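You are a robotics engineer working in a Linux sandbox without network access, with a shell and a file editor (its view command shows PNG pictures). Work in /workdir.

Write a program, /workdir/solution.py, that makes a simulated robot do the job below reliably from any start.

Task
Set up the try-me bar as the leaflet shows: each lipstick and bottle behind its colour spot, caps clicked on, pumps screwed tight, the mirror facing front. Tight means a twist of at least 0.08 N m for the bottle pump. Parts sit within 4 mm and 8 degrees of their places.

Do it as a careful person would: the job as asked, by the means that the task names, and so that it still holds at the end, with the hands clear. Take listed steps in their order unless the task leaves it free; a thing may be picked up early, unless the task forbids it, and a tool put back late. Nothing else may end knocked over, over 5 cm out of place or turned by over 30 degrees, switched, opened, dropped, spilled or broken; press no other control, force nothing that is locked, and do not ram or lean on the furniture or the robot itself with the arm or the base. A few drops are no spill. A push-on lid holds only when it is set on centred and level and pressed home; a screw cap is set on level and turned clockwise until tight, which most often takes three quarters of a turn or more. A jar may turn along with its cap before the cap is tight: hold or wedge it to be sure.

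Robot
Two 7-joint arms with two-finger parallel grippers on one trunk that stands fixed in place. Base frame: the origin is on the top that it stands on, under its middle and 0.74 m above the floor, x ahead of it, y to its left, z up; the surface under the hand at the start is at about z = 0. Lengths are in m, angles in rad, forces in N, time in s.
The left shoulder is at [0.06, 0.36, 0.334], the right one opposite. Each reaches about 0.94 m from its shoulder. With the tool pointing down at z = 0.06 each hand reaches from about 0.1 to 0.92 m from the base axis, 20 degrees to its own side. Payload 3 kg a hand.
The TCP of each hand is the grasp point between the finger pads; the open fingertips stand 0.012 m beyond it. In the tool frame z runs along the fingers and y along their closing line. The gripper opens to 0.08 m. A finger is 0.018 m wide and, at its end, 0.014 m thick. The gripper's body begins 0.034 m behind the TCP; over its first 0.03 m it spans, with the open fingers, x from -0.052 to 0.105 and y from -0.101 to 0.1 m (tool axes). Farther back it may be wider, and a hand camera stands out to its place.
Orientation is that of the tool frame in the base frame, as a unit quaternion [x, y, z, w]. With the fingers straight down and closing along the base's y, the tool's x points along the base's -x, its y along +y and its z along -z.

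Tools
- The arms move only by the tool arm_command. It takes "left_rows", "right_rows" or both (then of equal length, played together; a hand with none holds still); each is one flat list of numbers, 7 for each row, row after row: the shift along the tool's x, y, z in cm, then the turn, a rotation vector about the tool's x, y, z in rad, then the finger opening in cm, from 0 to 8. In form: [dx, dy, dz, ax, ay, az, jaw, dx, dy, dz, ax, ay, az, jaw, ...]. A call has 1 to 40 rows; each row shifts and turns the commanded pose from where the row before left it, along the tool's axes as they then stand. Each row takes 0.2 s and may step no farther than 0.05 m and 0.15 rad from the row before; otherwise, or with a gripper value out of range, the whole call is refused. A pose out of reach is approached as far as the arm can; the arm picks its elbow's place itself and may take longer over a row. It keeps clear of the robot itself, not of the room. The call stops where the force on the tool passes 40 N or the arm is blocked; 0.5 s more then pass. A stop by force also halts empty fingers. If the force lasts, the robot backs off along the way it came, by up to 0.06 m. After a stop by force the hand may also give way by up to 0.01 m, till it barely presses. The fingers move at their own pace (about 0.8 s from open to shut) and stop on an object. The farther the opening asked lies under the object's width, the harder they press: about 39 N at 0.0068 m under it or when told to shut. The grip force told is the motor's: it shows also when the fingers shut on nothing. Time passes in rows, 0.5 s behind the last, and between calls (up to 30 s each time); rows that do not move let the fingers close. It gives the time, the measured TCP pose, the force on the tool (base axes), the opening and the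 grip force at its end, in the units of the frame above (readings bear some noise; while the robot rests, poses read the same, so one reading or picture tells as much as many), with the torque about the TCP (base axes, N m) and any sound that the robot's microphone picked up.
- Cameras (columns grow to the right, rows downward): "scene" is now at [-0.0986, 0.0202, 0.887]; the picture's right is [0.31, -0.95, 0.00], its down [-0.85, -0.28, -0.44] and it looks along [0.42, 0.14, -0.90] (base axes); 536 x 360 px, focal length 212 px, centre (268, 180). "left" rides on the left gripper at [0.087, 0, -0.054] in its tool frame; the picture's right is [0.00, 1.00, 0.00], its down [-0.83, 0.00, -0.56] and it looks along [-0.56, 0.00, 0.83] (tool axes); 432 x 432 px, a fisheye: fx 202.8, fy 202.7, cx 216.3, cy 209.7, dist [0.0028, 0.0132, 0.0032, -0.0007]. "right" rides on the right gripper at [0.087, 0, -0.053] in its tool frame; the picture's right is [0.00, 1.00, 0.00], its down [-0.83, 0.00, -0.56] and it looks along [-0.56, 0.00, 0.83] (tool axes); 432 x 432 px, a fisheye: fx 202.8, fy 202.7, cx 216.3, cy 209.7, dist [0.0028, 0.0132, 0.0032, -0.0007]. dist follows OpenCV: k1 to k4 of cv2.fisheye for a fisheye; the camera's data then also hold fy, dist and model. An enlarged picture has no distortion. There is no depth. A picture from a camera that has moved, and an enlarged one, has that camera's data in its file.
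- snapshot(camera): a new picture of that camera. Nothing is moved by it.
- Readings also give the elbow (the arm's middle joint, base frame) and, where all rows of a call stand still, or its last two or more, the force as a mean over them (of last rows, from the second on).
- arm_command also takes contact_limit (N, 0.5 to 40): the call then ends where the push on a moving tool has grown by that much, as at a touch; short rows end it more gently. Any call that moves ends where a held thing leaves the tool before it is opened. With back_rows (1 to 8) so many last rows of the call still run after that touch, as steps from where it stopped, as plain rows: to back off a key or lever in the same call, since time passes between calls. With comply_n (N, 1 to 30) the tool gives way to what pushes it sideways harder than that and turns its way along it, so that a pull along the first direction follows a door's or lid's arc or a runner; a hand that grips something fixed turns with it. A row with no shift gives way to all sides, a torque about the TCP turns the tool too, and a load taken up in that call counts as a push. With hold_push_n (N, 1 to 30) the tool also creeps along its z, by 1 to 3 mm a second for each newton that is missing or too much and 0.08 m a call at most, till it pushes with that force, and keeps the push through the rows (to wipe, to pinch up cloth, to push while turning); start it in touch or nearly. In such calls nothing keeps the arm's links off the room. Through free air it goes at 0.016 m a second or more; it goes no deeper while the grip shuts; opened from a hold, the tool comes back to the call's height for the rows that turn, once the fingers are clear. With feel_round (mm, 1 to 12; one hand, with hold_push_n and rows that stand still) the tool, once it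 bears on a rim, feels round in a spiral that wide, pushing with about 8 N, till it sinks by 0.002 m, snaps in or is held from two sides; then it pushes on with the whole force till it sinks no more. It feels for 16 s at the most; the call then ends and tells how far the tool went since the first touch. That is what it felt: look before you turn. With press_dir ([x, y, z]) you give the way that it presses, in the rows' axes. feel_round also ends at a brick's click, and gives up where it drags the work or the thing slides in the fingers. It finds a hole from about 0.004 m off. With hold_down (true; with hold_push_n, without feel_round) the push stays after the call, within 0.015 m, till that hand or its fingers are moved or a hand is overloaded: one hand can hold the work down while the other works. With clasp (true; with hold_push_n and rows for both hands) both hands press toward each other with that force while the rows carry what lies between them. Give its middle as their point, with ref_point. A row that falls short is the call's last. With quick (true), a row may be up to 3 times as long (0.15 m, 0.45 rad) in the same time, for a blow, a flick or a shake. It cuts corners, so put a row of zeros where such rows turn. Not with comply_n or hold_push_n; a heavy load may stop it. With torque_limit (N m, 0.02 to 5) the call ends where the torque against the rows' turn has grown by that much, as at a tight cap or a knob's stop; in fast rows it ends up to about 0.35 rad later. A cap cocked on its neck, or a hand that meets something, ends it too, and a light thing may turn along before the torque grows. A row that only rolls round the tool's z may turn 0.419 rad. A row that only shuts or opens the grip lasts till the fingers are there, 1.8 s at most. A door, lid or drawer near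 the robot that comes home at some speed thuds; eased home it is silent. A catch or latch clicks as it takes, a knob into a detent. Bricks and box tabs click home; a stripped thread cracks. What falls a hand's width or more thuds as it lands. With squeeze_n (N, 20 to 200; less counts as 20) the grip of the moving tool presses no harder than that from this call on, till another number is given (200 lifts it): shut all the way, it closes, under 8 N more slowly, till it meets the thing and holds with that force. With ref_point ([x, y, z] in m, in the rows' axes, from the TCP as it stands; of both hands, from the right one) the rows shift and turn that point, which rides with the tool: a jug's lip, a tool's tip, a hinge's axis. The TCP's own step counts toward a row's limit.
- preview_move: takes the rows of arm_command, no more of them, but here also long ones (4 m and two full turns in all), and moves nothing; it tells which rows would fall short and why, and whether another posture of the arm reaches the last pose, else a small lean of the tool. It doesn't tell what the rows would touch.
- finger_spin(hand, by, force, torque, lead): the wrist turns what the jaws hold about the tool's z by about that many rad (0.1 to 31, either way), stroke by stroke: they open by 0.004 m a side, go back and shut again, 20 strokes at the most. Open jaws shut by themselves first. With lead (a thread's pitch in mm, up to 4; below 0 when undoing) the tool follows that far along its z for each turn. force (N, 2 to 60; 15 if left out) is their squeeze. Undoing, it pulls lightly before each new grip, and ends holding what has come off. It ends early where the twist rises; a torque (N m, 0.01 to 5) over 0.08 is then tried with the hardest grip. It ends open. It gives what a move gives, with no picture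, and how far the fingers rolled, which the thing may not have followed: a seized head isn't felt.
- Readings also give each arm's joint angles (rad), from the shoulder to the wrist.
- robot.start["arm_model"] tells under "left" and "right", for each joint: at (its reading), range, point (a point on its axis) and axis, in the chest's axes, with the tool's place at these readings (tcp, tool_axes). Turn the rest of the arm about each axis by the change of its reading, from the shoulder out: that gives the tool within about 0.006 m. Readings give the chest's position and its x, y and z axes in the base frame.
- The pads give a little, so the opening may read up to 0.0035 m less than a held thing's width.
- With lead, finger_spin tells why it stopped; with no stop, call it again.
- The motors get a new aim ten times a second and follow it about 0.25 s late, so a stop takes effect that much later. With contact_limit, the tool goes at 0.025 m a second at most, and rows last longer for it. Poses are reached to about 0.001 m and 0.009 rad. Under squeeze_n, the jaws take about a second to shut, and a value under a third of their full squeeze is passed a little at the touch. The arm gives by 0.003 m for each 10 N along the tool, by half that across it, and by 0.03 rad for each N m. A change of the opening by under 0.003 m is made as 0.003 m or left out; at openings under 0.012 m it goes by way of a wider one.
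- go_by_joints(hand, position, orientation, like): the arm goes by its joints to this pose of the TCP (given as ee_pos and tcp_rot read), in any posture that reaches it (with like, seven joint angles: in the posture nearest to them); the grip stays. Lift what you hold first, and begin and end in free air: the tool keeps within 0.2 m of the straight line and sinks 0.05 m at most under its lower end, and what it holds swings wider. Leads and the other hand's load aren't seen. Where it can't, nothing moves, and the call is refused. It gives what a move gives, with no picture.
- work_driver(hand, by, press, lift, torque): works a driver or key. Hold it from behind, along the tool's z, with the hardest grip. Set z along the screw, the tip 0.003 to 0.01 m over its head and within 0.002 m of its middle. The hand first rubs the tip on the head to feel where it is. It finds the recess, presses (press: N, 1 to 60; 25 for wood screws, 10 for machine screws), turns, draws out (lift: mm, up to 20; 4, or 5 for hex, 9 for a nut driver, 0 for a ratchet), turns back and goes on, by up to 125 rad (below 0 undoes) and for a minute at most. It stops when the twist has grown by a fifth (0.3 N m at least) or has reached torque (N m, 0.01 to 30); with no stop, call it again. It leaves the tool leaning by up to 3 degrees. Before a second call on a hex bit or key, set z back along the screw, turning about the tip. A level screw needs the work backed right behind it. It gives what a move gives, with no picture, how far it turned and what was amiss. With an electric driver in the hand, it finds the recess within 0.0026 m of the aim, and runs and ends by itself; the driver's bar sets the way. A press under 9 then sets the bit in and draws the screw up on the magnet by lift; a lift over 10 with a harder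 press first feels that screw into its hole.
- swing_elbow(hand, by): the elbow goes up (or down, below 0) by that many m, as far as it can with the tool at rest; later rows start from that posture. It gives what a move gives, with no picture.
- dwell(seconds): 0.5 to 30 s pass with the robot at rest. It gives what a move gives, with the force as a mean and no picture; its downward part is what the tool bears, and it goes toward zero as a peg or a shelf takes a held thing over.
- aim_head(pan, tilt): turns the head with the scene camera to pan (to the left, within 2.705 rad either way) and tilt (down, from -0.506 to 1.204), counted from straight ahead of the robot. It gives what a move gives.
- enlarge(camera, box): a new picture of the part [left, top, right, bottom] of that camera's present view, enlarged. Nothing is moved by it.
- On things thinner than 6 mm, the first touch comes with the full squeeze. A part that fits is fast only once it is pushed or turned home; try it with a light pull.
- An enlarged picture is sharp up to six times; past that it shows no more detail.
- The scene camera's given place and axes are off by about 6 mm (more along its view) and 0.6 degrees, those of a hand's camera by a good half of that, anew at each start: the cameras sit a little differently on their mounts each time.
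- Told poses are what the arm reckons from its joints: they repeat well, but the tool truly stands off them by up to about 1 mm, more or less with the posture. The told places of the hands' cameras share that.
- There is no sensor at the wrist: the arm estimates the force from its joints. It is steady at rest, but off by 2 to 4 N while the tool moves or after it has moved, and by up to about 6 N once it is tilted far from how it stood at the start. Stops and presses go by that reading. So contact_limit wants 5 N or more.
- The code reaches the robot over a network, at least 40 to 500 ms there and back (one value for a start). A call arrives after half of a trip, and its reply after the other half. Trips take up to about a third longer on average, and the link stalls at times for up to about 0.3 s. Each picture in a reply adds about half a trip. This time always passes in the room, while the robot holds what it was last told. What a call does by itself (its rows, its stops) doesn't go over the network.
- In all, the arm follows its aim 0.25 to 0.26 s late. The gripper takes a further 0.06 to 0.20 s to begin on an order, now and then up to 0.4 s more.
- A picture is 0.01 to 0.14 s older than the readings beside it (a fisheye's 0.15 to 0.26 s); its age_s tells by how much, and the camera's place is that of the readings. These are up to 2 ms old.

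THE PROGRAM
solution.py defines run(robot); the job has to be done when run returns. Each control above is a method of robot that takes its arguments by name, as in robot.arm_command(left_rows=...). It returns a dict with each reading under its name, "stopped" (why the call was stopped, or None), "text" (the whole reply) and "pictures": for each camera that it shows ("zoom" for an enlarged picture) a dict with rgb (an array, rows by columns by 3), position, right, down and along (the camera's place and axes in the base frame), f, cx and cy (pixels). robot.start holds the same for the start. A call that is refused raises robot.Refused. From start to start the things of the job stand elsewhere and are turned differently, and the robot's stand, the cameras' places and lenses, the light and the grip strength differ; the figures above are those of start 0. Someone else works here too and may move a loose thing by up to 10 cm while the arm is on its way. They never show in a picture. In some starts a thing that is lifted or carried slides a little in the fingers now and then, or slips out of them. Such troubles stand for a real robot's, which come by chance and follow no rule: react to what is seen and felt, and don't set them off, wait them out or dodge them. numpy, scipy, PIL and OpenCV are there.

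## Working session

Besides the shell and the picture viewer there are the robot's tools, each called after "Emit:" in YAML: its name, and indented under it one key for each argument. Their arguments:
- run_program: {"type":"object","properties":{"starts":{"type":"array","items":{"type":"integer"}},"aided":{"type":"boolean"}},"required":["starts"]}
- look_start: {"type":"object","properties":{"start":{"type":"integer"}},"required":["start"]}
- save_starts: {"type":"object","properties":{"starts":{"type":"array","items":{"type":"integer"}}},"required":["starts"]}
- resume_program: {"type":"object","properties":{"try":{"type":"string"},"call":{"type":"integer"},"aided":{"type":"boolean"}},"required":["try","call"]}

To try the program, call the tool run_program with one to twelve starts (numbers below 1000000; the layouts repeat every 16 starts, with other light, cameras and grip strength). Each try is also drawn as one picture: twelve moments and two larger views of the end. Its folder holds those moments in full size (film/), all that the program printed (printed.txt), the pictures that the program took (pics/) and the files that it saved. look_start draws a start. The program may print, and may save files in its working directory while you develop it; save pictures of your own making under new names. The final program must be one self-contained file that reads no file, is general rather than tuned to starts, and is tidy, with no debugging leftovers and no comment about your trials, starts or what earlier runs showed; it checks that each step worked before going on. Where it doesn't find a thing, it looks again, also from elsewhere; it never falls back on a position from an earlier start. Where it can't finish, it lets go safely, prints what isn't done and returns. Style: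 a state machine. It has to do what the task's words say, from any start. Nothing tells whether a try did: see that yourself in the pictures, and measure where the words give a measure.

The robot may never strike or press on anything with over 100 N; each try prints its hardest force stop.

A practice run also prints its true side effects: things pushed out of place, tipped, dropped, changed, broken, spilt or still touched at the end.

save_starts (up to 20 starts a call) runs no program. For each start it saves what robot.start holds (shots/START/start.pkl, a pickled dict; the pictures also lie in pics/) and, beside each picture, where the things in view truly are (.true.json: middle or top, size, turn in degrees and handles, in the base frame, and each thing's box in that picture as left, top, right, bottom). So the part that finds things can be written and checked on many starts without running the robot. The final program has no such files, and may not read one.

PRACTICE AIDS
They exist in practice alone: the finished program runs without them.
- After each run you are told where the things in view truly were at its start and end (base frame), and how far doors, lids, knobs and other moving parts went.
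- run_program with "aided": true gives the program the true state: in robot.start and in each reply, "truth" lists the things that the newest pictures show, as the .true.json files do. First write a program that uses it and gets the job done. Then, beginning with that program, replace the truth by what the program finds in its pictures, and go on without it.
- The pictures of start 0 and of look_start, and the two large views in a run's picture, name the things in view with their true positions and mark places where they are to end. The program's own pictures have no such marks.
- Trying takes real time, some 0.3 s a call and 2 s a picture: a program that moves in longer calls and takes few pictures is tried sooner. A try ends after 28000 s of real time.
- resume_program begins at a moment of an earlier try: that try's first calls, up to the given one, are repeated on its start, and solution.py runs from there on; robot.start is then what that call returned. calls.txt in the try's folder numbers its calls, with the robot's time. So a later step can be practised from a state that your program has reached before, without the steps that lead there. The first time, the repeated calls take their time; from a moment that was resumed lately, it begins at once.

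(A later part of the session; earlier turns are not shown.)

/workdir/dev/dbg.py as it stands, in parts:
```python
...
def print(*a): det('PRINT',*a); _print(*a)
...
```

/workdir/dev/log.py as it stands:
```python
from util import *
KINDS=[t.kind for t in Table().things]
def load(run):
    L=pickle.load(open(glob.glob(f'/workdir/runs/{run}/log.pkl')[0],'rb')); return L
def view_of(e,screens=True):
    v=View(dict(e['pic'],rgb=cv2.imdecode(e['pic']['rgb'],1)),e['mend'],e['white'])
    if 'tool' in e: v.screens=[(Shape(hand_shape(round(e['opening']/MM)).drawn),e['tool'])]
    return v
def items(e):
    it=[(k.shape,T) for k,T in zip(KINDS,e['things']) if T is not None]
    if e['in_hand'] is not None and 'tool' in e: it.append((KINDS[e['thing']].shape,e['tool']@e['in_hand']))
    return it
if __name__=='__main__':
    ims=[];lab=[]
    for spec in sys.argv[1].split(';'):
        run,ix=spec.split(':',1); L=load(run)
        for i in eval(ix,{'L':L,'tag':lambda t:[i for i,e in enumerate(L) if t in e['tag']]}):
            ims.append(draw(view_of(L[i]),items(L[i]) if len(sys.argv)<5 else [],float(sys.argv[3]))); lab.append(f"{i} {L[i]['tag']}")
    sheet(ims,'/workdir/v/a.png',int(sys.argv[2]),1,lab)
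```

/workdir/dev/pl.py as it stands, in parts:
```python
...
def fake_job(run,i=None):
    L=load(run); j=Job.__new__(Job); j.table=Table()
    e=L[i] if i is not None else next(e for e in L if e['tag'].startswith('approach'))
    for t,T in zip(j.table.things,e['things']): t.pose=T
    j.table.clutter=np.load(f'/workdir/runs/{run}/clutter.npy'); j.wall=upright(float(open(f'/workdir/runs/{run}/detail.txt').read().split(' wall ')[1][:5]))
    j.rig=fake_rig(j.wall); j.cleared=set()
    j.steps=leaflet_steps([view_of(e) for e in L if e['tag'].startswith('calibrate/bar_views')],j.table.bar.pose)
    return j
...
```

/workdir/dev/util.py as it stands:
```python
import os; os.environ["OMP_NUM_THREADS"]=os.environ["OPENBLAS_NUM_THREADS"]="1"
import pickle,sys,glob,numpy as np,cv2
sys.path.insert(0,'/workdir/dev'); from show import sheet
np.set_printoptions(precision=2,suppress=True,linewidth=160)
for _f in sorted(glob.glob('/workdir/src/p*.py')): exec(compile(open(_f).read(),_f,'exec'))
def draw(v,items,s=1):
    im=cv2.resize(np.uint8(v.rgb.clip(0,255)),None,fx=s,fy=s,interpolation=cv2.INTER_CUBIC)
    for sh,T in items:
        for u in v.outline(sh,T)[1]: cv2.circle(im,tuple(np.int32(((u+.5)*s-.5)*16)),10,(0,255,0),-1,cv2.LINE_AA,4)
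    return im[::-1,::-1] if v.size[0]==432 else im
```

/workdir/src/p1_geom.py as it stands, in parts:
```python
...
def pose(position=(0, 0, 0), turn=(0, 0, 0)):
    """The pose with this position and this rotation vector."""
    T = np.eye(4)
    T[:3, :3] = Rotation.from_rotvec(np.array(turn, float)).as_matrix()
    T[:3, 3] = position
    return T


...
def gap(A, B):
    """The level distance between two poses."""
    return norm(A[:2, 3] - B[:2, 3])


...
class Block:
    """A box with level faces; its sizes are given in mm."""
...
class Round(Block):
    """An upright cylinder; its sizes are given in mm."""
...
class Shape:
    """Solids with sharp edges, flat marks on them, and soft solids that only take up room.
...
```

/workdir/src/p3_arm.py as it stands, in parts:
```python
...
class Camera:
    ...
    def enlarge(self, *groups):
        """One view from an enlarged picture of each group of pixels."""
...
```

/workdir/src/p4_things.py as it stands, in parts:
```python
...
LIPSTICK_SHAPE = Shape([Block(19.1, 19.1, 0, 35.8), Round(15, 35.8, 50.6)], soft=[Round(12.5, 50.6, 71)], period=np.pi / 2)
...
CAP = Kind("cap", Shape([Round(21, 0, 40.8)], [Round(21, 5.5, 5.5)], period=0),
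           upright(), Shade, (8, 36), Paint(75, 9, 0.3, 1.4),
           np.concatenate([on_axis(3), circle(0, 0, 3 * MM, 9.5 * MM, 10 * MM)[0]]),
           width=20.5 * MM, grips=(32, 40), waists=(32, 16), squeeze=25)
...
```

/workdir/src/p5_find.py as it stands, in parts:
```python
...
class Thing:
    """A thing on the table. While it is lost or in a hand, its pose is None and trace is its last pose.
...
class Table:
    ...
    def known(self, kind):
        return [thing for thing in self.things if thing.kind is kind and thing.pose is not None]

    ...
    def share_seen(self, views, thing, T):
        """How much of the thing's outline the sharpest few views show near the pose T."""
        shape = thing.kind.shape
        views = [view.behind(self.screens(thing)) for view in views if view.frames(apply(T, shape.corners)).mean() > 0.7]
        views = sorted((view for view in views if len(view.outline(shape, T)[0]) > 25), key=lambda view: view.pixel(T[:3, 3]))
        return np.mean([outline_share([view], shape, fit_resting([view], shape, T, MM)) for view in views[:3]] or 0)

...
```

```bash
cd /workdir; sed -n 247,348p runs/025_start110/detail.txt | cut -c1-330; sed -n 111,162p runs/025_start110/detail.txt | cut -c1-300
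```

```text
== t=1684.7 cap->cap of the plum lipstick right cost 7.7 h32 tilt-0 w20 at [193. -62.] cpu 1.1
  close#148 reach share 0.74 [-0.5  0.3  0. ][ 0. -0.  0.]
    t=1725.1 r {'contact': 6} p=[192.7 -62.4  30.8] F=[1.2, 1.8, 2.5] o=30.0/0.1  
    t=1732.9 r {'squeeze': 25} p=[192.5 -62.6  32.2] F=[1.0, 1.5, 0.4] o=20.4/24.2  
  grip#149 [-0.3 -0.2  0.2][-0.  0. -0.]
  load#150 [0.3 1.  0. ][-0. -0.  0.]
  bar#151 share 0.70 [ 0.2 -0.3  0. ][-0. -0. -3.]
    t=1747.2 r {'contact': 6} p=[336.3 -81.7 102.8] F=[0.4, 2.6, 1.1] o=20.4/24.1  
    t=1755.1 r {'contact': 6} p=[337.2 -80.5  99.3] F=[1.5, 2.4, 2.8] o=20.4/24.4 TOUCH 
    t=1756.7 r {'contact': 9} p=[337.2 -80.1  99.2] F=[0.9, 3.3, 1.8] o=20.4/24.2 TOUCH 
  short 15.0
    t=1761.5 r {'contact': 6} p=[335.5 -80.8  85.5] F=[2.7, 2.6, 3.1] o=20.4/23.9 TOUCH 
  short 1.3
    t=1763.3 r {'contact': 14} p=[335.7 -81.2  84.3] F=[1.5, 2.7, 0.8] o=20.4/23.8 TOUCH ['heard: snap']
    t=1764.8 r {'squeeze': 200} p=[334.7 -81.2  84.8] F=[0.0, 3.4, 2.1] o=30.5/0.1  
  seen#152 cap 0.88
== t=1766.6 cap->cap of the petal lipstick right cost 8.3 h32 tilt-0 w20 at [162.  83.] cpu 0.3
  close#154 reach share 0.80 [-0.  -0.3 -0. ][-0.  0. -0.]
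    t=1791.7 r {'contact': 6} p=[161.7  83.6  31.5] F=[0.4, 1.6, 3.4] o=30.5/0.0  
    t=1799.5 r {'squeeze': 25} p=[162.1  83.5  32.9] F=[1.1, 2.7, 2.0] o=20.6/23.0  
  grip#155 [0.7 0.1 0.9][-0. -0. -0.]
  load#156 [ 0.4  0.9 -0. ][-0. -0. -0.]
  bar#157 share 0.71 [-0.6 -0.5  0. ][-0.   0.  -2.8]
    t=1810.2 r {'contact': 6} p=[341.  -15.3 104.6] F=[-0.2, 1.0, 1.8] o=20.4/22.2  
    t=1819.5 r {'contact': 6} p=[340.9 -15.5  86. ] F=[0.5, 1.9, 2.9] o=20.4/23.3 TOUCH 
  short 1.1
    t=1821.4 r {'contact': 14} p=[340.8 -15.1  85.3] F=[0.3, 2.6, 1.2] o=20.4/22.7 TOUCH ['heard: snap']
    t=1822.9 r {'squeeze': 200} p=[340.8 -15.1  85.5] F=[0.6, 2.7, 1.2] o=30.5/0.1  
  seen#158 cap 0.29
PRINT inspect: the cap is off its place
    t=1828.9 r {'squeeze': 200} p=[340.1 -15.9 200.3] F=[-0.3, 3.2, 1.4] o=79.9/0.1  
  seen#170 bar 0.88
  seen#170 cap 0.78
  seen#170 cap 0.35
  seen#170 cap 0.75
  seen#170 plum lipstick 0.44
  seen#170 petal lipstick 0.20
  seen#170 coral lipstick 0.33
  seen#170 ruby lipstick 0.51
  seen#170 mirror 0.64
  seen#170 swab pot 0.75
  seen#170 pump 0.68
  seen#170 pump 0.51
  seen#170 pump 0.67
  seen#170 pump 0.53
  seen#170 pecan bottle 0.68
  seen#170 buff bottle 0.70
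  seen#170 cap 0.35
  seen#170 petal lipstick 0.20
survey t=1918.3 wall 0.738 bar[367  17] lea[516 120] pec[409  62] buf[411 128] rub[342 117] cor[340  51] pet LOST plu[336 -80] pum[ 313 -207] pum[409  62] pum[411 128] mir[418 -19] mir[422 444] swa[404 -95] cap LOST cap LOST cap[342 117] cap[336 -80]
  round#171+4 petal lipstick lead [345 -19  40] like 0.27 at [337.9 -23.3  31.3] lean 122 axis [-0.12 -0.84 -0.53] cpu 6
  round#175+4 petal lipstick lead [338 -14  51] like 0.27 at [337.7 -22.9  30.9] lean 122 axis [-0.13 -0.84 -0.53] cpu 6
  round#179+4 cap lead [340   5  58] like 0.59 at [344.5  24.2  61.3] lean 57 axis [0.11 0.83 0.55] cpu 2
  round#183+4 cap lead [ 555 -554   82] like 0.09 at [ 555.6 -580.    45.9] lean 118 axis [-0.86  0.2  -0.46] cpu 2
  round#187+4 cap lead [ 430 -365   20] like 0.00 
PRINT examine: the petal lipstick is not in sight
  seen#203 bar 0.85
  seen#203 cap 0.77
  seen#203 cap 0.70
  seen#203 plum lipstick 0.46
  seen#203 coral lipstick 0.35
  seen#203 ruby lipstick 0.50
  seen#203 mirror 0.67
  seen#203 swab pot 0.74
  seen#203 pump 0.58
  seen#203 pump 0.52
  seen#203 pump 0.67
  seen#203 pump 0.56
  seen#203 pecan bottle 0.69
  seen#203 buff bottle 0.76
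  seen#203 cap 0.39
  seen#203 petal lipstick 0.16
survey t=2172.4 wall 0.738 bar[367  17] lea[516 120] pec[409  62] buf[411 128] rub[342 117] cor[340  51] pet LOST plu[336 -80] pum[ 313 -207] pum[409  62] pum[411 128] mir[418 -19] mir[422 444] swa[404 -95] cap LOST cap LOST cap[342 117] cap[336 -80]
  round#204+4 petal lipstick lead [340 -19  40] like 0.27 at [338.  -23.1  31.3] lean 122 axis [-0.12 -0.84 -0.53] cpu 6
  round#208+4 petal lipstick lead [338 -14  51] like 0.19 at [337.3 -20.4  32.7] lean 145 axis [-0.19 -0.54 -0.82] cpu 6
  round#212+4 cap lead [345   5  58] like 0.59 at [344.5  24.3  61.2] lean 57 axis [0.11 0.83 0.54] cpu 2
  round#216+4 cap lead [ 457 -361   20] like 0.00 
PRINT examine: the petal lipstick is not in sight
  seen#232 bar 0.88
  seen#232 cap 0.77
  seen#232 cap 0.74
  seen#232 plum lipstick 0.44
  seen#232 coral lipstick 0.32
  seen#232 ruby lipstick 0.57
  seen#232 mirror 0.65
  seen#232 swab pot 0.74
  seen#232 pump 0.61
  seen#232 pump 0.49
  seen#232 pump 0.68
  seen#232 pump 0.49
  seen#232 pecan bottle 0.72
  seen#232 buff bottle 0.66
  seen#232 cap 0.30
  seen#232 petal lipstick 0.23
survey t=2407.1 wall 0.738 bar[367  17] lea[516 120] pec[409  62] buf[411 128] rub[342 117] cor[340  51] pet LOST plu[336 -80] pum[ 313 -207] pum[409  62] pum[411 128] mir[418 -19] mir[422 444] swa[404 -95] cap LOST cap LOST cap[342 117] cap[336 -80]
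  round#233+4 petal lipstick lead [345 -19  34] like 0.28 at [337.8 -23.1  31.3] lean 122 axis [-0.13 -0.84 -0.53] cpu 6
  round#237+4 petal lipstick lead [338 -14  51] like 0.25 at [338.1 -23.2  31.1] lean 122 axis [-0.12 -0.84 -0.53] cpu 6
  round#241+4 cap lead [345   5  58] like 0.58 at [344.4  24.4  61.2] lean 57 axis [0.11 0.83 0.55] cpu 2
  round#245+4 cap lead [ 560 -575   70] like 0.08 at [ 552.4 -576.5   57.6] lean 103 axis [-0.94  0.27 -0.23] cpu 2
  round#249+4 cap lead [ 430 -363   20] like 0.00 
== t=2563.8 cap->bed right cost 79.9 h16 tilt-58 w20 at [342.   7.] cpu 26.3 FALLEN 57 lean 25/32 to [270. 305.  10.]
  close#254 reach share 0.72 [ 0.2 -0.9  0.4][-0.  -0.1 -0.2]
== t=852.8 mirror->mirror left cost 2.9 h110 tilt-0 w6 at [422. 444.] cpu 2.3
  close#62 reach share 0.86 [ 0.6 -0.2 -0. ][-0.3 -0.  -0.3]
    t=895.0 l {'contact': 6} p=[428.8 444.  112.6] F=[1.1, 1.2, 2.5] o=15.8/0.1  
    t=900.1 l {'squeeze': 200} p=[428.5 444.2 113.9] F=[0.7, 0.6, 1.6] o=5.7/41.0  
  grip#63 [0.  0.8 0. ][ 0. -0. -0.]
    t=902.5 l {} p=[428.4 443.  229.8] F=[0.7, -0.2, -0.1] o=0.0/31.5 stopped in row 4 (left hand): the held thing left the tool; the commanded pose is now the measured one 
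PRINT carry: the left hand has lost what it held
    t=903.8 l {'squeeze': 200} p=[428.5 443.  229.7] F=[0.3, 0.1, -0.4] o=0.0/31.4  
    t=905.3 l {'squeeze': 200} p=[428.4 443.  229.6] F=[0.3, 0.1, -0.3] o=9.9/0.0  
    t=908.8 l {'squeeze': 200} p=[428.4 443.  229.5] F=[0.3, 0.1, -0.3] o=79.9/0.0  
  seen#76 bar 0.89
  seen#76 swab pot 0.74
  seen#76 pump 0.64
  seen#76 pump 0.50
  seen#76 pump 0.66
  seen#76 pump 0.55
  seen#76 pecan bottle 0.72
  seen#76 buff bottle 0.72
  seen#76 mirror 0.32
survey t=999.2 wall 0.738 bar[367  17] lea[516 121] pec[409  62] buf[411 128] rub[385 345] cor[275 275] pet[301 200] plu[379 261] pum[ 313 -207] pum[409  62] pum[411 128] mir[418 -19] mir[422 444] swa[404 -95] cap[161  83] cap[247  33] cap[245  85] cap[192 -62]
== t=999.2 plum lipstick->plum lipstick left cost 6.8 h41 tilt-12 w20 at [380. 262.] cpu 2.1
  close#78 reach share 0.86 [-0.1  1.   0. ][-0.1  0.  -0.5]
    t=1050.1 l {'contact': 6} p=[379.2 260.4  41.1] F=[1.3, -0.6, 0.9] o=29.3/0.1  
    t=1053.3 l {'squeeze': 200} p=[379.2 260.4  41.2] F=[1.2, -0.7, 0.9] o=19.0/40.9  
  grip#79 [ 0.7 -0.1  0.1][0. 0. 0.]
  load#80 [-0.6  0.9  0.1][0. 0. 0.]
  bar#81 share 0.88 [ 1.1  0.9 -0.2][-0.1  0.  -0.3]
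    t=1077.4 l {'contact': 6} p=[335.6 -80.5  57.3] F=[1.6, -0.5, 2.9] o=19.0/41.1 TOUCH 
  short 0.1
    t=1079.1 l {'squeeze': 200} p=[335.6 -80.4  57.3] F=[1.5, -0.4, 2.3] o=30.0/0.1  
  seen#82 plum lipstick 0.70
== t=1081.0 ruby lipstick->ruby lipstick left cost 6.9 h41 tilt-12 w20 at [386. 346.] cpu 2.4
  close#84 reach share 0.88 [ 0.5  0.1 -0.1][ 0.7 -0.   3.4]
    t=1110.7 l {'contact': 6} p=[386.  345.4  46.8] F=[-1.1, -1.5, 2.9] o=30.0/0.1 TOUCH 
    t=1112.4 l {'contact': 9} p=[386.6 345.3  45.5] F=[0.2, -1.3, 3.5] o=30.0/0.1 TOUCH 
PRINT reach: the hand met something beside the ruby lipstick
    t=1117.1 l {'squeeze': 200} p=[386.7 348.1 199.6] F=[2.2, -0.1, -0.9] o=79.8/0.0  
  seen#97 bar 0.90
  seen#97 plum lipstick 0.62
  seen#97 mirror 0.27
  seen#97 swab pot 0.73
  seen#97 pump 0.63
  seen#97 pump 0.45
  seen#97 pump 0.65
  seen#97 pump 0.49
  seen#97 pecan bottle 0.67
  seen#97 buff bottle 0.70
  seen#97 mirror 0.27
survey t=1209.0 wall 0.738 bar[367  17] lea[516 121] pec[409  62] buf[411 128] rub[385 346] cor[275 275] pet[301 200] plu[336 -80] pum[ 313 -207] pum[409  62] pum[411 128] mir LOST mir[422 444] swa[404 -95] cap[161  83] cap[247  33] cap[245  85] cap[192 -62]
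  round#98+4 mirror lead [420 415  28] like 0.47 at [428.1 433.7  68.6] lean 15 axis [ 0.09 -0.25  0.96] cpu 4
== t=1262.9 mirror->rest left cost 9.6 h110 tilt-0 w6 at [423. 449.] cpu 1.9 FALLEN 15 lean 15/0 to [423. 444.   4.]
  close#103 reach share 0.77 [ 2.4 -0.   0.6][ 0.1 -0.  -0.1]
```

```bash
cd /workdir/dev; python3 log.py "025_start110:[152,155,156,157,158,171,172,173]" 4 0.9; ls ../runs/025_start110/film ../runs/025_start110 | head -40; grep -n "18[012][0-9]\.[0-9]" ../runs/025_start110/calls.txt | cut -c1-260 | head -40
```

```text
../runs/025_start110:
calls.txt
clutter.npy
detail.txt
film
film.png
log.pkl
pics
printed.txt
solution.py

../runs/025_start110/film:
00_0s.png
01_80s.png
02_192s.png
03_375s.png
04_750s.png
05_1030s.png
06_1277s.png
07_1747s.png
08_2398s.png
09_2964s.png
10_3475s.png
11_4028s.png
758:758 1804.5 s arm_command
759:759 1804.9 s enlarge
760:760 1805.5 s enlarge
761:761 1807.1 s arm_command
762:762 1810.2 s arm_command
763:763 1811.6 s arm_command
764:764 1812.7 s arm_command
765:765 1813.8 s arm_command
766:766 1814.9 s arm_command
767:767 1816.1 s arm_command
768:768 1819.5 s arm_command
769:769 1821.4 s arm_command
770:770 1822.9 s arm_command
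771:771 1824.6 s arm_command
772:772 1825.0 s enlarge
773:773 1827.0 s arm_command
774:774 1828.9 s arm_command
```

View /workdir/v/a.png

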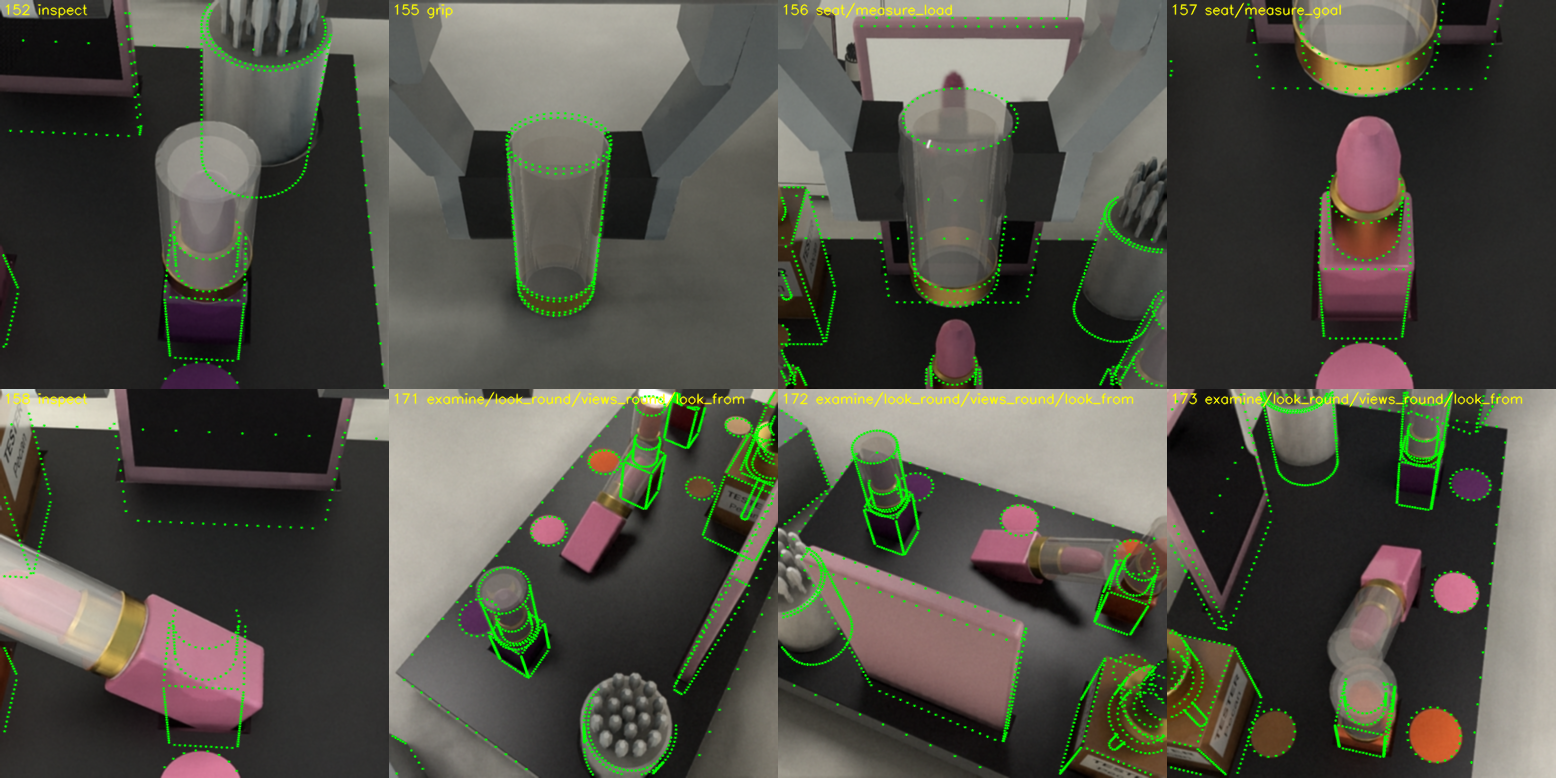

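```bash
cd /workdir; cp solution.py dev/old/solution_025.py; cp -r src dev/old/src_025; cat > solution.py <<'EOF'
import numpy as np
def show(robot,tag):
    r=robot.enlarge(camera='right',box=[130,150,300,330])
    print(tag,r.get('t'),[(t['name'],np.round(t['centre'],4).tolist(),t['tilt']) for t in r.get('truth',[]) if abs(t['centre'][1]+0.01)<0.05 and abs(t['centre'][0]-0.34)<0.03])
def run(robot):
    s=robot.start
    print({k:s[k] for k in s if k.startswith('right') or k=='t'})
    show(robot,'open')
    for i in range(3):
        r=robot.arm_command(right_rows=[0,0,-2,0,0,0,3.05])
        print(r['t'],r['right_ee_pos'],r['right_force'],r['right_opening'],[l for l in r['text'].split('\n') if 'heard' in l])
        show(robot,'up')
EOF
```

```text
(no output)
```

Emit:
resume_program:
  try: "025_start110"
  call: 770
  aided: true

```text
start 110: the program ran to its end; ended at 1828 s after 7 calls; force stops 0; side effects: none; picture: runs/026_start110/film.png
truly, at the start (base frame, m): try-me bar middle [0.367, 0.017, 0.016], turned -92.0 degrees; ruby tester lipstick middle [0.386, 0.346, 0.035], turned -88.0 degrees; coral tester lipstick middle [0.276, 0.275, 0.035], turned -138.0 degrees; petal tester lipstick middle [0.302, 0.2, 0.035], turned 51.0 degrees; plum tester lipstick middle [0.38, 0.261, 0.035], turned 74.0 degrees; buff tester bottle middle [0.412, -0.261, 0.037], turned -90.0 degrees; pecan tester bottle middle [0.394, -0.172, 0.037], turned -86.0 degrees; tester mirror middle [0.426, 0.443, 0.067], turned -94.0 degrees; swab pot middle [0.523, -0.137, 0.039], turned -84.0 degrees; lipstick cap middle [0.161, 0.082, 0.021], turned -74.0 degrees; lipstick cap middle [0.246, 0.085, 0.021], turned 62.0 degrees; lipstick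 cap middle [0.247, 0.033, 0.021], turned 74.0 degrees; lipstick cap middle [0.192, -0.063, 0.021], turned 114.0 degrees; bottle pump middle [0.323, -0.178, 0.052], turned -108.0 degrees; bottle pump middle [0.303, -0.239, 0.052], turned -108.0 degrees; try-me bar leaflet middle [0.611, 0.114, 0.133], turned -94.0 degrees
truly, at the end (base frame, m): try-me bar middle [0.367, 0.017, 0.016], turned -92.0 degrees; ruby tester lipstick middle [0.343, 0.117, 0.051], turned 88.0 degrees; coral tester lipstick middle [0.34, 0.054, 0.052], turned 88.0 degrees; petal tester lipstick middle [0.341, 0.005, 0.05], turned 90.0 degrees; plum tester lipstick middle [0.336, -0.081, 0.051], turned -92.0 degrees; buff tester bottle middle [0.411, 0.128, 0.047], turned 89.0 degrees; pecan tester bottle middle [0.409, 0.062, 0.047], turned 90.0 degrees; tester mirror middle [0.418, -0.021, 0.073], turned -92.0 degrees; swab pot middle [0.404, -0.096, 0.051], turned -176.0 degrees; lipstick cap middle [0.343, 0.022, 0.062], turned -163.0 degrees; lipstick cap middle [0.343, 0.117, 0.073], turned 58.0 degrees; lipstick cap middle [0.34, 0.056, 0.073], turned 115.0 degrees; lipstick cap middle [0.336, -0.081, 0.073], turned -95.0 degrees; bottle pump middle [0.409, 0.062, 0.068], turned 165.0 degrees; bottle pump middle [0.411, 0.128, 0.068], turned 135.0 degrees; pump holder middle [0.313, -0.208, 0.028], turned -108.0 degrees
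{'t': 1822.9, 'right_ee_pos': [0.341, -0.0151, 0.0854], 'right_tcp_rot': [-0.011, 1.0, 0.0, 0.0], 'right_force': [0.6, 2.7, 1.2], 'right_mean force': [0.39, 2.59, 1.27], 'right_wrist_torque': [-0.1, 0.02, -0.19], 'right_opening': 0.0305, 'right_gripper_force': 0.0, 'right_joint angles': [1.019, 0.216, -0.119, 2.578, 0.075, 0.349, 0.808], 'right_elbow': [0.1461, -0.2389, 0.6251], "right joints allow a turn about the tool's z of": [1.92, -5.236]}
open None [('try-me bar', [0.367, 0.017, 0.016], 0), ('petal tester lipstick', [0.339, -0.017, 0.052], 4), ('lipstick cap', [0.339, -0.019, 0.074], 4)]
1824.3 [0.3408, -0.0153, 0.1052] [0.8, 3.0, 1.4] 0.0305 []
up None [('try-me bar', [0.367, 0.017, 0.016], 0), ('petal tester lipstick', [0.339, -0.019, 0.072], 1), ('lipstick cap', [0.339, -0.02, 0.093], 1)]
1825.6 [0.3406, -0.0157, 0.1256] [0.3, 3.6, 1.0] 0.0305 []
up None [('try-me bar', [0.367, 0.017, 0.016], 0), ('petal tester lipstick', [0.339, -0.02, 0.092], 1), ('lipstick cap', [0.339, -0.02, 0.114], 1)]
1827.0 [0.3405, -0.0151, 0.1458] [1.8, 2.9, 1.3] 0.0305 []
up None [('try-me bar', [0.367, 0.017, 0.016], 0), ('petal tester lipstick', [0.339, -0.006, 0.061], 28), ('lipstick cap', [0.34, 0.004, 0.08], 28)]
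```

```bash
cd /workdir; ls runs/026_start110/pics; python3 -c "
import cv2,glob,numpy as np
f=sorted(glob.glob('runs/026_start110/pics/*.png'))
im=[cv2.imread(x) for x in f]; print([i.shape for i in im])
h=min(i.shape[0] for i in im[-4:]);cv2.imwrite('v/a.png',np.hstack([i[:h] for i in im[-4:]]))"
```

```text
835_zoom.json
835_zoom.png
837_zoom.json
837_zoom.png
839_zoom.json
839_zoom.png
841_zoom.json
841_zoom.png
[(432, 432, 3), (432, 432, 3), (432, 432, 3), (432, 432, 3)]
```

View /workdir/v/a.png

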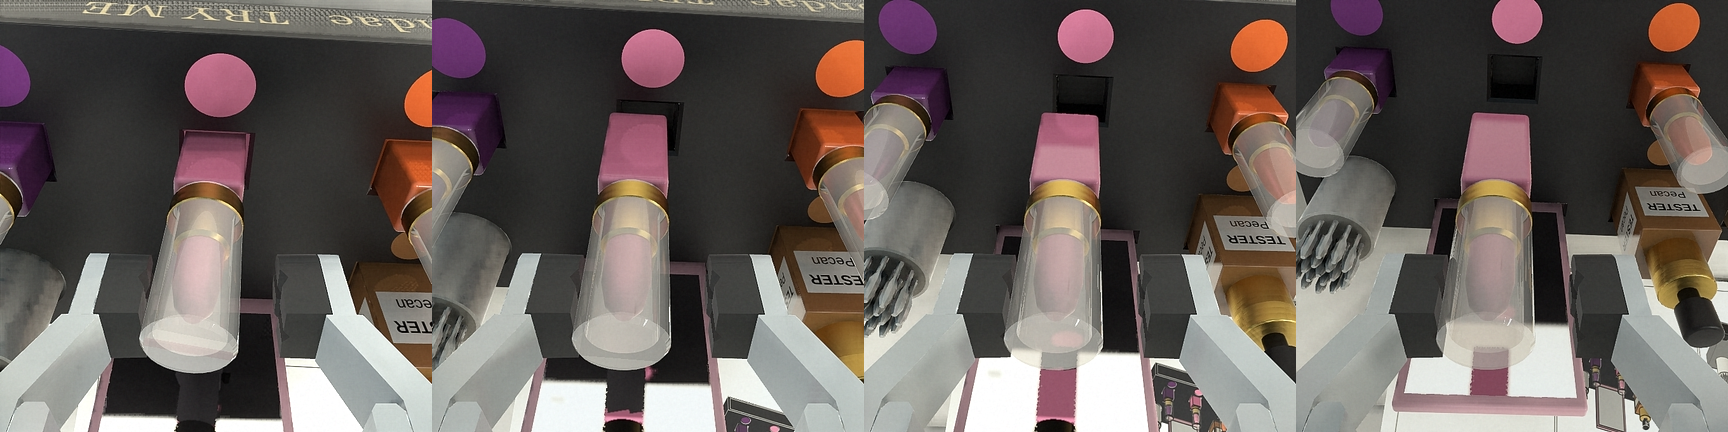

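```bash
cd /workdir; cat > solution.py <<'EOF'
import numpy as np
def show(robot,tag):
    r=robot.enlarge(camera='right',box=[130,150,300,330])
    print(tag,[(t['name'],np.round(t['centre'],4).tolist(),t['tilt']) for t in r.get('truth',[]) if abs(t['centre'][1]+0.01)<0.05 and abs(t['centre'][0]-0.34)<0.02])
def go(robot,tag,rows):
    r=robot.arm_command(right_rows=rows)
    print(r['t'],r['right_ee_pos'],r['right_force'],r['right_opening'],[l for l in r['text'].split('\n') if 'heard' in l])
    show(robot,tag)
def run(robot):
    go(robot,'still',[0,0,0,0,0,0,3.05]*2)
    go(robot,'36',[0,0,0,0,0,0,3.6]*2)
    go(robot,'42',[0,0,0,0,0,0,4.2]*2)
    go(robot,'up',[0,0,-0.8,0,0,0,4.2])
    go(robot,'up',[0,0,-2,0,0,0,4.2])
EOF
```

```text
(no output)
```

Emit:
resume_program:
  try: "025_start110"
  call: 770
  aided: true

```text
start 110: the program ran to its end; ended at 1831 s after 10 calls; force stops 0; side effects: none; picture: runs/027_start110/film.png
truly, at the start (base frame, m): try-me bar middle [0.367, 0.017, 0.016], turned -92.0 degrees; ruby tester lipstick middle [0.386, 0.346, 0.035], turned -88.0 degrees; coral tester lipstick middle [0.276, 0.275, 0.035], turned -138.0 degrees; petal tester lipstick middle [0.302, 0.2, 0.035], turned 51.0 degrees; plum tester lipstick middle [0.38, 0.261, 0.035], turned 74.0 degrees; buff tester bottle middle [0.412, -0.261, 0.037], turned -90.0 degrees; pecan tester bottle middle [0.394, -0.172, 0.037], turned -86.0 degrees; tester mirror middle [0.426, 0.443, 0.067], turned -94.0 degrees; swab pot middle [0.523, -0.137, 0.039], turned -84.0 degrees; lipstick cap middle [0.161, 0.082, 0.021], turned -74.0 degrees; lipstick cap middle [0.246, 0.085, 0.021], turned 62.0 degrees; lipstick cap middle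 [0.247, 0.033, 0.021], turned 74.0 degrees; lipstick cap middle [0.192, -0.063, 0.021], turned 114.0 degrees; bottle pump middle [0.323, -0.178, 0.052], turned -108.0 degrees; bottle pump middle [0.303, -0.239, 0.052], turned -108.0 degrees; try-me bar leaflet middle [0.611, 0.114, 0.133], turned -94.0 degrees
truly, at the end (base frame, m): try-me bar middle [0.367, 0.017, 0.016], turned -92.0 degrees; ruby tester lipstick middle [0.343, 0.117, 0.051], turned 88.0 degrees; coral tester lipstick middle [0.34, 0.051, 0.051], turned 88.0 degrees; petal tester lipstick middle [0.338, -0.015, 0.051], turned 88.0 degrees; plum tester lipstick middle [0.336, -0.081, 0.051], turned -92.0 degrees; buff tester bottle middle [0.411, 0.128, 0.047], turned 89.0 degrees; pecan tester bottle middle [0.409, 0.062, 0.047], turned 90.0 degrees; tester mirror middle [0.418, -0.021, 0.073], turned -92.0 degrees; swab pot middle [0.404, -0.096, 0.051], turned -176.0 degrees; lipstick cap middle [0.338, -0.015, 0.073], turned -148.0 degrees; lipstick cap middle [0.343, 0.117, 0.073], turned 58.0 degrees; lipstick cap middle [0.34, 0.051, 0.073], turned 115.0 degrees; lipstick cap middle [0.336, -0.081, 0.073], turned -95.0 degrees; bottle pump middle [0.409, 0.062, 0.068], turned 165.0 degrees; bottle pump middle [0.411, 0.128, 0.068], turned 135.0 degrees; pump holder middle [0.313, -0.208, 0.028], turned -108.0 degrees
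1824.1 [0.341, -0.0151, 0.0854] [0.4, 2.7, 1.1] 0.0305 []
still [('petal tester lipstick', [0.339, -0.017, 0.053], 4), ('lipstick cap', [0.339, -0.019, 0.074], 4)]
1825.9 [0.341, -0.0151, 0.0854] [0.4, 2.5, 1.4] 0.0356 []
36 [('petal tester lipstick', [0.338, -0.015, 0.051], 0), ('lipstick cap', [0.338, -0.014, 0.073], 0)]
1827.6 [0.341, -0.015, 0.0854] [0.3, 2.9, 1.7] 0.0414 []
42 [('petal tester lipstick', [0.338, -0.015, 0.051], 0), ('lipstick cap', [0.338, -0.015, 0.073], 0)]
1829.0 [0.3407, -0.0154, 0.0934] [1.8, 1.7, 1.8] 0.0414 []
up [('petal tester lipstick', [0.338, -0.015, 0.051], 0), ('lipstick cap', [0.338, -0.015, 0.073], 0)]
1830.3 [0.3404, -0.0159, 0.1138] [1.1, 2.7, 2.1] 0.0414 []
up [('petal tester lipstick', [0.338, -0.015, 0.051], 0), ('lipstick cap', [0.338, -0.015, 0.073], 0)]
```

```bash
cd /workdir; cp dev/old/solution_025.py solution.py; python3 - <<'EOF'
import glob,re,collections,numpy as np
st=collections.defaultdict(list)
for f in sorted(glob.glob('runs/02[0-5]*/detail.txt')):
    L=open(f).read().split('\n')
    for i,l in enumerate(L):
        m=re.match(r'  seen#(\d+) (.*) ([\d.]+)$',l)
        if m:
            n=m.group(1)
            grp=[x for x in L[max(0,i-25):i+25] if x.startswith(f'  seen#{n} ')]
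            mode='multi' if any(' bar ' in g for g in grp) else 'inspect'
            st[(m.group(2).split()[-1],mode)].append(float(m.group(3)))
for k,v in sorted(st.items()):
    h,_=np.histogram(v,np.arange(0,1.01,0.05)); print(k,len(v)); print('   ',' '.join(f'{x:3d}' for x in h))
print('   ',' '.join(f'{int(x*100):3d}' for x in np.arange(0,1,.05)))
EOF
cat dev/util.py dev/pl.py dev/pres.py; df -h /workdir | tail -1
```

```text
('bar', 'multi') 253
      0   0   0   0   0   0   0   0   0   0   0   0   0   0   0   6  50  89 107   1
('bottle', 'inspect') 73
      0   0   0   0   0   0   0   0   0   0   0   0   0   0   0   0  14  44  15   0
('bottle', 'multi') 414
      0   0   0   4  12   5   0   0   2   0   2  28  45 115 103  76  22   0   0   0
('cap', 'inspect') 125
      0   0   0   0   0   1   0   0   0   0   0   1   0   0   2  19  69  30   3   0
('cap', 'multi') 272
      0   0   0   1   9  13  16   4   0   0   0   3   3  42  66  71  29  14   1   0
('lipstick', 'inspect') 131
      0   0   0   0   0   0   0   0   0   0   1   7   6  47  46  21   3   0   0   0
('lipstick', 'multi') 391
      0   1   6  11  13  15  18  29  56  79  67  69  22   2   3   0   0   0   0   0
('mirror', 'inspect') 27
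      0   0   0   0   0   0   0   0   0   0   0   0   2   5   3   5  10   2   0   0
('mirror', 'multi') 117
      0   0   1   6  17  22   9   4   1   0   4  24  17  11   1   0   0   0   0   0
('pot', 'inspect') 29
      0   0   0   0   0   0   0   0   0   0   0   0   0   0   0   1  22   6   0   0
('pot', 'multi') 166
      0   0  23   9  15   4   2   0   1   0   1  10  12  46  31  11   1   0   0   0
('pump', 'inspect') 206
      0   0   0   0   1   2   7   8  12  35  27   8   1   3  13  27  40  21   1   0
('pump', 'multi') 708
      0   0   7  58 108  81  10   3  22  36  77 103  82 112   9   0   0   0   0   0
      0   5  10  15  20  25  30  35  40  45  50  55  60  65  70  75  80  85  90  95
import os; os.environ["OMP_NUM_THREADS"]=os.environ["OPENBLAS_NUM_THREADS"]="1"
import pickle,sys,glob,numpy as np,cv2
sys.path.insert(0,'/workdir/dev'); from show import sheet
np.set_printoptions(precision=2,suppress=True,linewidth=160)
for _f in sorted(glob.glob('/workdir/src/p*.py')): exec(compile(open(_f).read(),_f,'exec'))
def draw(v,items,s=1):
    im=cv2.resize(np.uint8(v.rgb.clip(0,255)),None,fx=s,fy=s,interpolation=cv2.INTER_CUBIC)
    for sh,T in items:
        for u in v.outline(sh,T)[1]: cv2.circle(im,tuple(np.int32(((u+.5)*s-.5)*16)),10,(0,255,0),-1,cv2.LINE_AA,4)
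    return im[::-1,::-1] if v.size[0]==432 else im
from log import *
import types,time
def fake_arm(g):
    a=Arm.__new__(Arm); a.sign=g; a.side=['left','right'][g<0]; a.shoulder=np.array([.06,.36*g,.334]); a.column=limb(a.shoulder*(1,1,0),a.shoulder,190); a.doubts=[]; return a
def fake_rig(wall):
    r=types.SimpleNamespace(arms=[fake_arm(1),fake_arm(-1)],wall=wall)
    for a in r.arms: a.rig=r
    return r
def fake_job(run,i=None):
    L=load(run); j=Job.__new__(Job); j.table=Table()
    e=L[i] if i is not None else next(e for e in L if e['tag'].startswith('approach'))
    for t,T in zip(j.table.things,e['things']): t.pose=T
    j.table.clutter=np.load(f'/workdir/runs/{run}/clutter.npy'); j.wall=upright(float(open(f'/workdir/runs/{run}/detail.txt').read().split(' wall ')[1][:5]))
    j.rig=fake_rig(j.wall); j.cleared=set()
    j.steps=leaflet_steps([view_of(e) for e in L if e['tag'].startswith('calibrate/bar_views')],j.table.bar.pose)
    return j
if __name__=='__main__':
    j=fake_job('018_start9',78); th=j.table.known(PUMP)[0]; rel=j.relief(th); arm=j.rig.arms[1]
    for hold,c in holds(PUMP):
        print(round(hold[2,3]/MM),round(lean_of(hold@DOWN)/DEG),[(round(yaw_of(s)/DEG),round(strain(arm,th.pose@s@hold),1),rel.crowding(th.pose@s@hold,.035)) for s in spins(PUMP) if strain(arm,th.pose@s@hold)<99])
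from pl import *
from multiprocessing import Pool
def one(run):
    L=load(run); j=fake_job(run); tb=j.table; out=[]; first=[t.pose for t in tb.things]; seen=set()
    ends=[i for i,e in enumerate(L) if e['tag']=='survey']
    for i in ends:
        k=i
        while L[k-1]['tag'].startswith('survey/'): k-=1
        e=L[i] if i!=ends[0] else L[i+1]
        key=str([None if T is None else np.round(T[:2,3],2) for T in e['things']])
        if key in seen: continue
        seen.add(key)
        V=[view_of(x) for x in L[k:i+1] if 'backdrop' not in x['tag']]
        for t,T in zip(tb.things,e['things']): t.pose=T
        for p in j.places:
            S=tb.bar.pose@p.seat
            p.thing=next((t for t in tb.known(p.kind) if gap(t.pose,S)<.01),None)
            if p.on and not p.on.thing: continue
            th=p.thing or Thing(p.kind); r=[]
            for W in (V,V[-1:]):
                keep=[(t,t.pose) for t in tb.known(CAP) if t is not th]
                for t,_ in keep: t.pose=None
                vs=[v.behind(tb.screens(th)) for v in W if v.frames(p.kind.shape.around(S,0)).all()]
                vs=sorted([v for v in vs if len(v.outline(p.kind.shape,S)[0])>25],key=lambda v:v.pixel(S[:3,3]))[:3]
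                for t,T in keep: t.pose=T
                r.append(np.mean([outline_share([v],p.kind.shape,fit_edges([v],p.kind.shape,S,reaches=(1.5,1))) for v in vs]) if vs else -1)
            out.append((p.kind.name.split()[-1],'seat',p.thing is not None,r))
        for t,T0 in zip(tb.things[2:],first[2:]):
            here=t.pose is not None and gap(t.pose,T0)<.01
            vs=tb.showing(V,t,T0)
            if vs: out.append((t.kind.name.split()[-1],'loose',here,[likeness(vs,t.kind,T0)]*2))
    for e in L:
        if e['tag']=='approach':
            for t,T in zip(tb.things,e['things']): t.pose=T
            v=view_of(e)
            for t,T0 in zip(tb.things[2:],first[2:]):
                here=t.pose is not None and gap(t.pose,T0)<.01
                vs=tb.showing([v],t,T0)
                if vs: out.append((t.kind.name.split()[-1],'appr',here,[likeness(vs,t.kind,T0)]*2))
    return out
if __name__=='__main__':
    cv2.setNumThreads(1)
    with Pool(2) as p: O=sum(p.map(one,['018_start%d'%s for s in(0,1,5,7,8,9)]),[])
    for key in sorted({o[:3] for o in O},key=lambda k:(k[1],k[0],k[2])):
        A=np.sort(np.array([o[3] for o in O if o[:3]==key]),0); A=A if key[2] else A[::-1]
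        print(*key,len(A),'worst',A[:4,0],'median %.2f'%np.median(A[:,0]),*(('| scene',A[:3,1],'%.2f'%np.median(A[:,1])) if key[1]=='seat' else ()))
/dev/vda        252G  9.1G   73G  12% /
```

```bash
cd /workdir/dev; cat sub.py; cat > comp.py <<'EOF'
from pl import *
from multiprocessing import Pool
SH={'plain':Shape([Block(19.1,19.1,0,35.8),Round(21,36,76.8)],[Round(21,41.5,41.5)],period=np.pi/2)}
def one(run):
    L=load(run); j=fake_job(run); tb=j.table; out=[]
    groups=[]
    for i,e in enumerate(L):
        if e['tag'] in('survey','verify'):
            k=i
            while L[k-1]['tag'].startswith(e['tag']+'/'): k-=1
            groups.append((e['tag'],[x for x in L[k:i+1] if 'backdrop' not in x['tag']],e))
        if e['tag']=='inspect' and e['kind']=='cap' and i+1<len(L): groups.append(('inspect',[e],L[i+1]))
    for tag,es,e in groups[1:9]:
        V=[view_of(x) for x in es]
        for p in j.steps[4]:
            for t,T in zip(tb.things,e['things']): t.pose=T
            S=tb.bar.pose@p.seat
            lip=next((t for t in tb.known(p.kind) if gap(t.pose,S)<.01),None)
            cap=next((t for t in tb.known(CAP) if gap(t.pose,S)<.005),None)
            if tag=='inspect' and gap(es[0]['goal'],S)>.01: continue
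            if cap: cap.pose=None
            if lip: lip.pose=None
            state='capped' if cap else 'bare' if lip else 'empty'
            out.append((tag,state,[tb.share_seen(V,Thing(replace(p.kind,shape=s)),S) for s in (LIPSTICK_SHAPE,*SH.values())]))
    return out
if __name__=='__main__':
    cv2.setNumThreads(1)
    with Pool(2) as p: O=sum(p.map(one,['025_start%d'%s for s in(100,101,104,106,107,108,109,111)]),[])
    for key in sorted({o[:2] for o in O}):
        A=np.array([o[2] for o in O if o[:2]==key]); print(key,len(A),'min',A.min(0),'med',np.median(A,0),'max',A.max(0))
EOF
time python3 comp.py
```

```text
import glob
def sub(n, old, new, count=1):
    path=glob.glob(f'/workdir/src/p{n}*.py')[0] if isinstance(n,int) else n
    s=open(path).read(); assert old in s,(path,old); open(path,'w').write(s.replace(old,new,count))
def between(n,start,end,new):
    path=glob.glob(f'/workdir/src/p{n}*.py')[0] if isinstance(n,int) else n
    s=open(path).read(); i=s.index(start); j=s.index(end,i+1) if end else len(s); open(path,'w').write(s[:i]+new+s[j:])
('inspect', 'capped') 32 min [0.37 0.72] med [0.59 0.78] max [0.68 0.85]
('survey', 'capped') 4 min [0.34 0.61] med [0.37 0.65] max [0.4  0.68]
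('survey', 'empty') 8 min [0.15 0.11] med [0.22 0.23] max [0.36 0.33]
('verify', 'capped') 36 min [0.29 0.59] med [0.38 0.69] max [0.5  0.84]
real	0m8.143s
user	0m12.203s
sys	0m0.823s
```

```bash
cd /workdir/dev; sed -i "s/\['025_start%d'%s for s in(100,101,104,106,107,108,109,111)\]/[f.split('\/')[-2] for f in glob.glob('..\/runs\/02[34]*\/log.pkl')]/; s/groups\[1:9\]/[g for g in groups if g[0]=='survey'][1:12]/" comp.py; time python3 comp.py
```

```text
('survey', 'bare') 54 min [0.16 0.13] med [0.55 0.34] max [0.67 0.44]
('survey', 'capped') 20 min [0.37 0.61] med [0.43 0.68] max [0.47 0.72]
('survey', 'empty') 162 min [0.07 0.08] med [0.2  0.19] max [0.35 0.3 ]
real	0m30.760s
user	0m53.603s
sys	0m1.267s
```

```bash
cd /workdir/dev; sed -i "s/'max',A.max(0))/'max',A.max(0),np.sort(A[:,0])[:12])/" comp.py; python3 comp.py | grep bare; cd ..; grep -h "seen" runs/02[0-5]*/detail.txt | grep -v "pump\|lipstick" | awk '$NF>=0.38 && $NF<0.54' | sort | uniq -c | sort -k3 | head -30
```

```text
('survey', 'bare') 54 min [0.16 0.13] med [0.55 0.34] max [0.67 0.44] [0.16 0.45 0.46 0.46 0.46 0.47 0.48 0.49 0.5  0.51 0.51 0.51]
      1   seen#134 buff bottle 0.52
      1   seen#168 cap 0.38
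      1   seen#203 cap 0.39
      1   seen#201 mirror 0.39
      1   seen#217 mirror 0.39
      1   seen#289 mirror 0.39
      1   seen#76 mirror 0.41
      1   seen#118 mirror 0.50
      1   seen#118 mirror 0.53
      1   seen#188 mirror 0.53
      1   seen#91 pecan bottle 0.41
      1   seen#115 pecan bottle 0.42
      1   seen#211 swab pot 0.42
```

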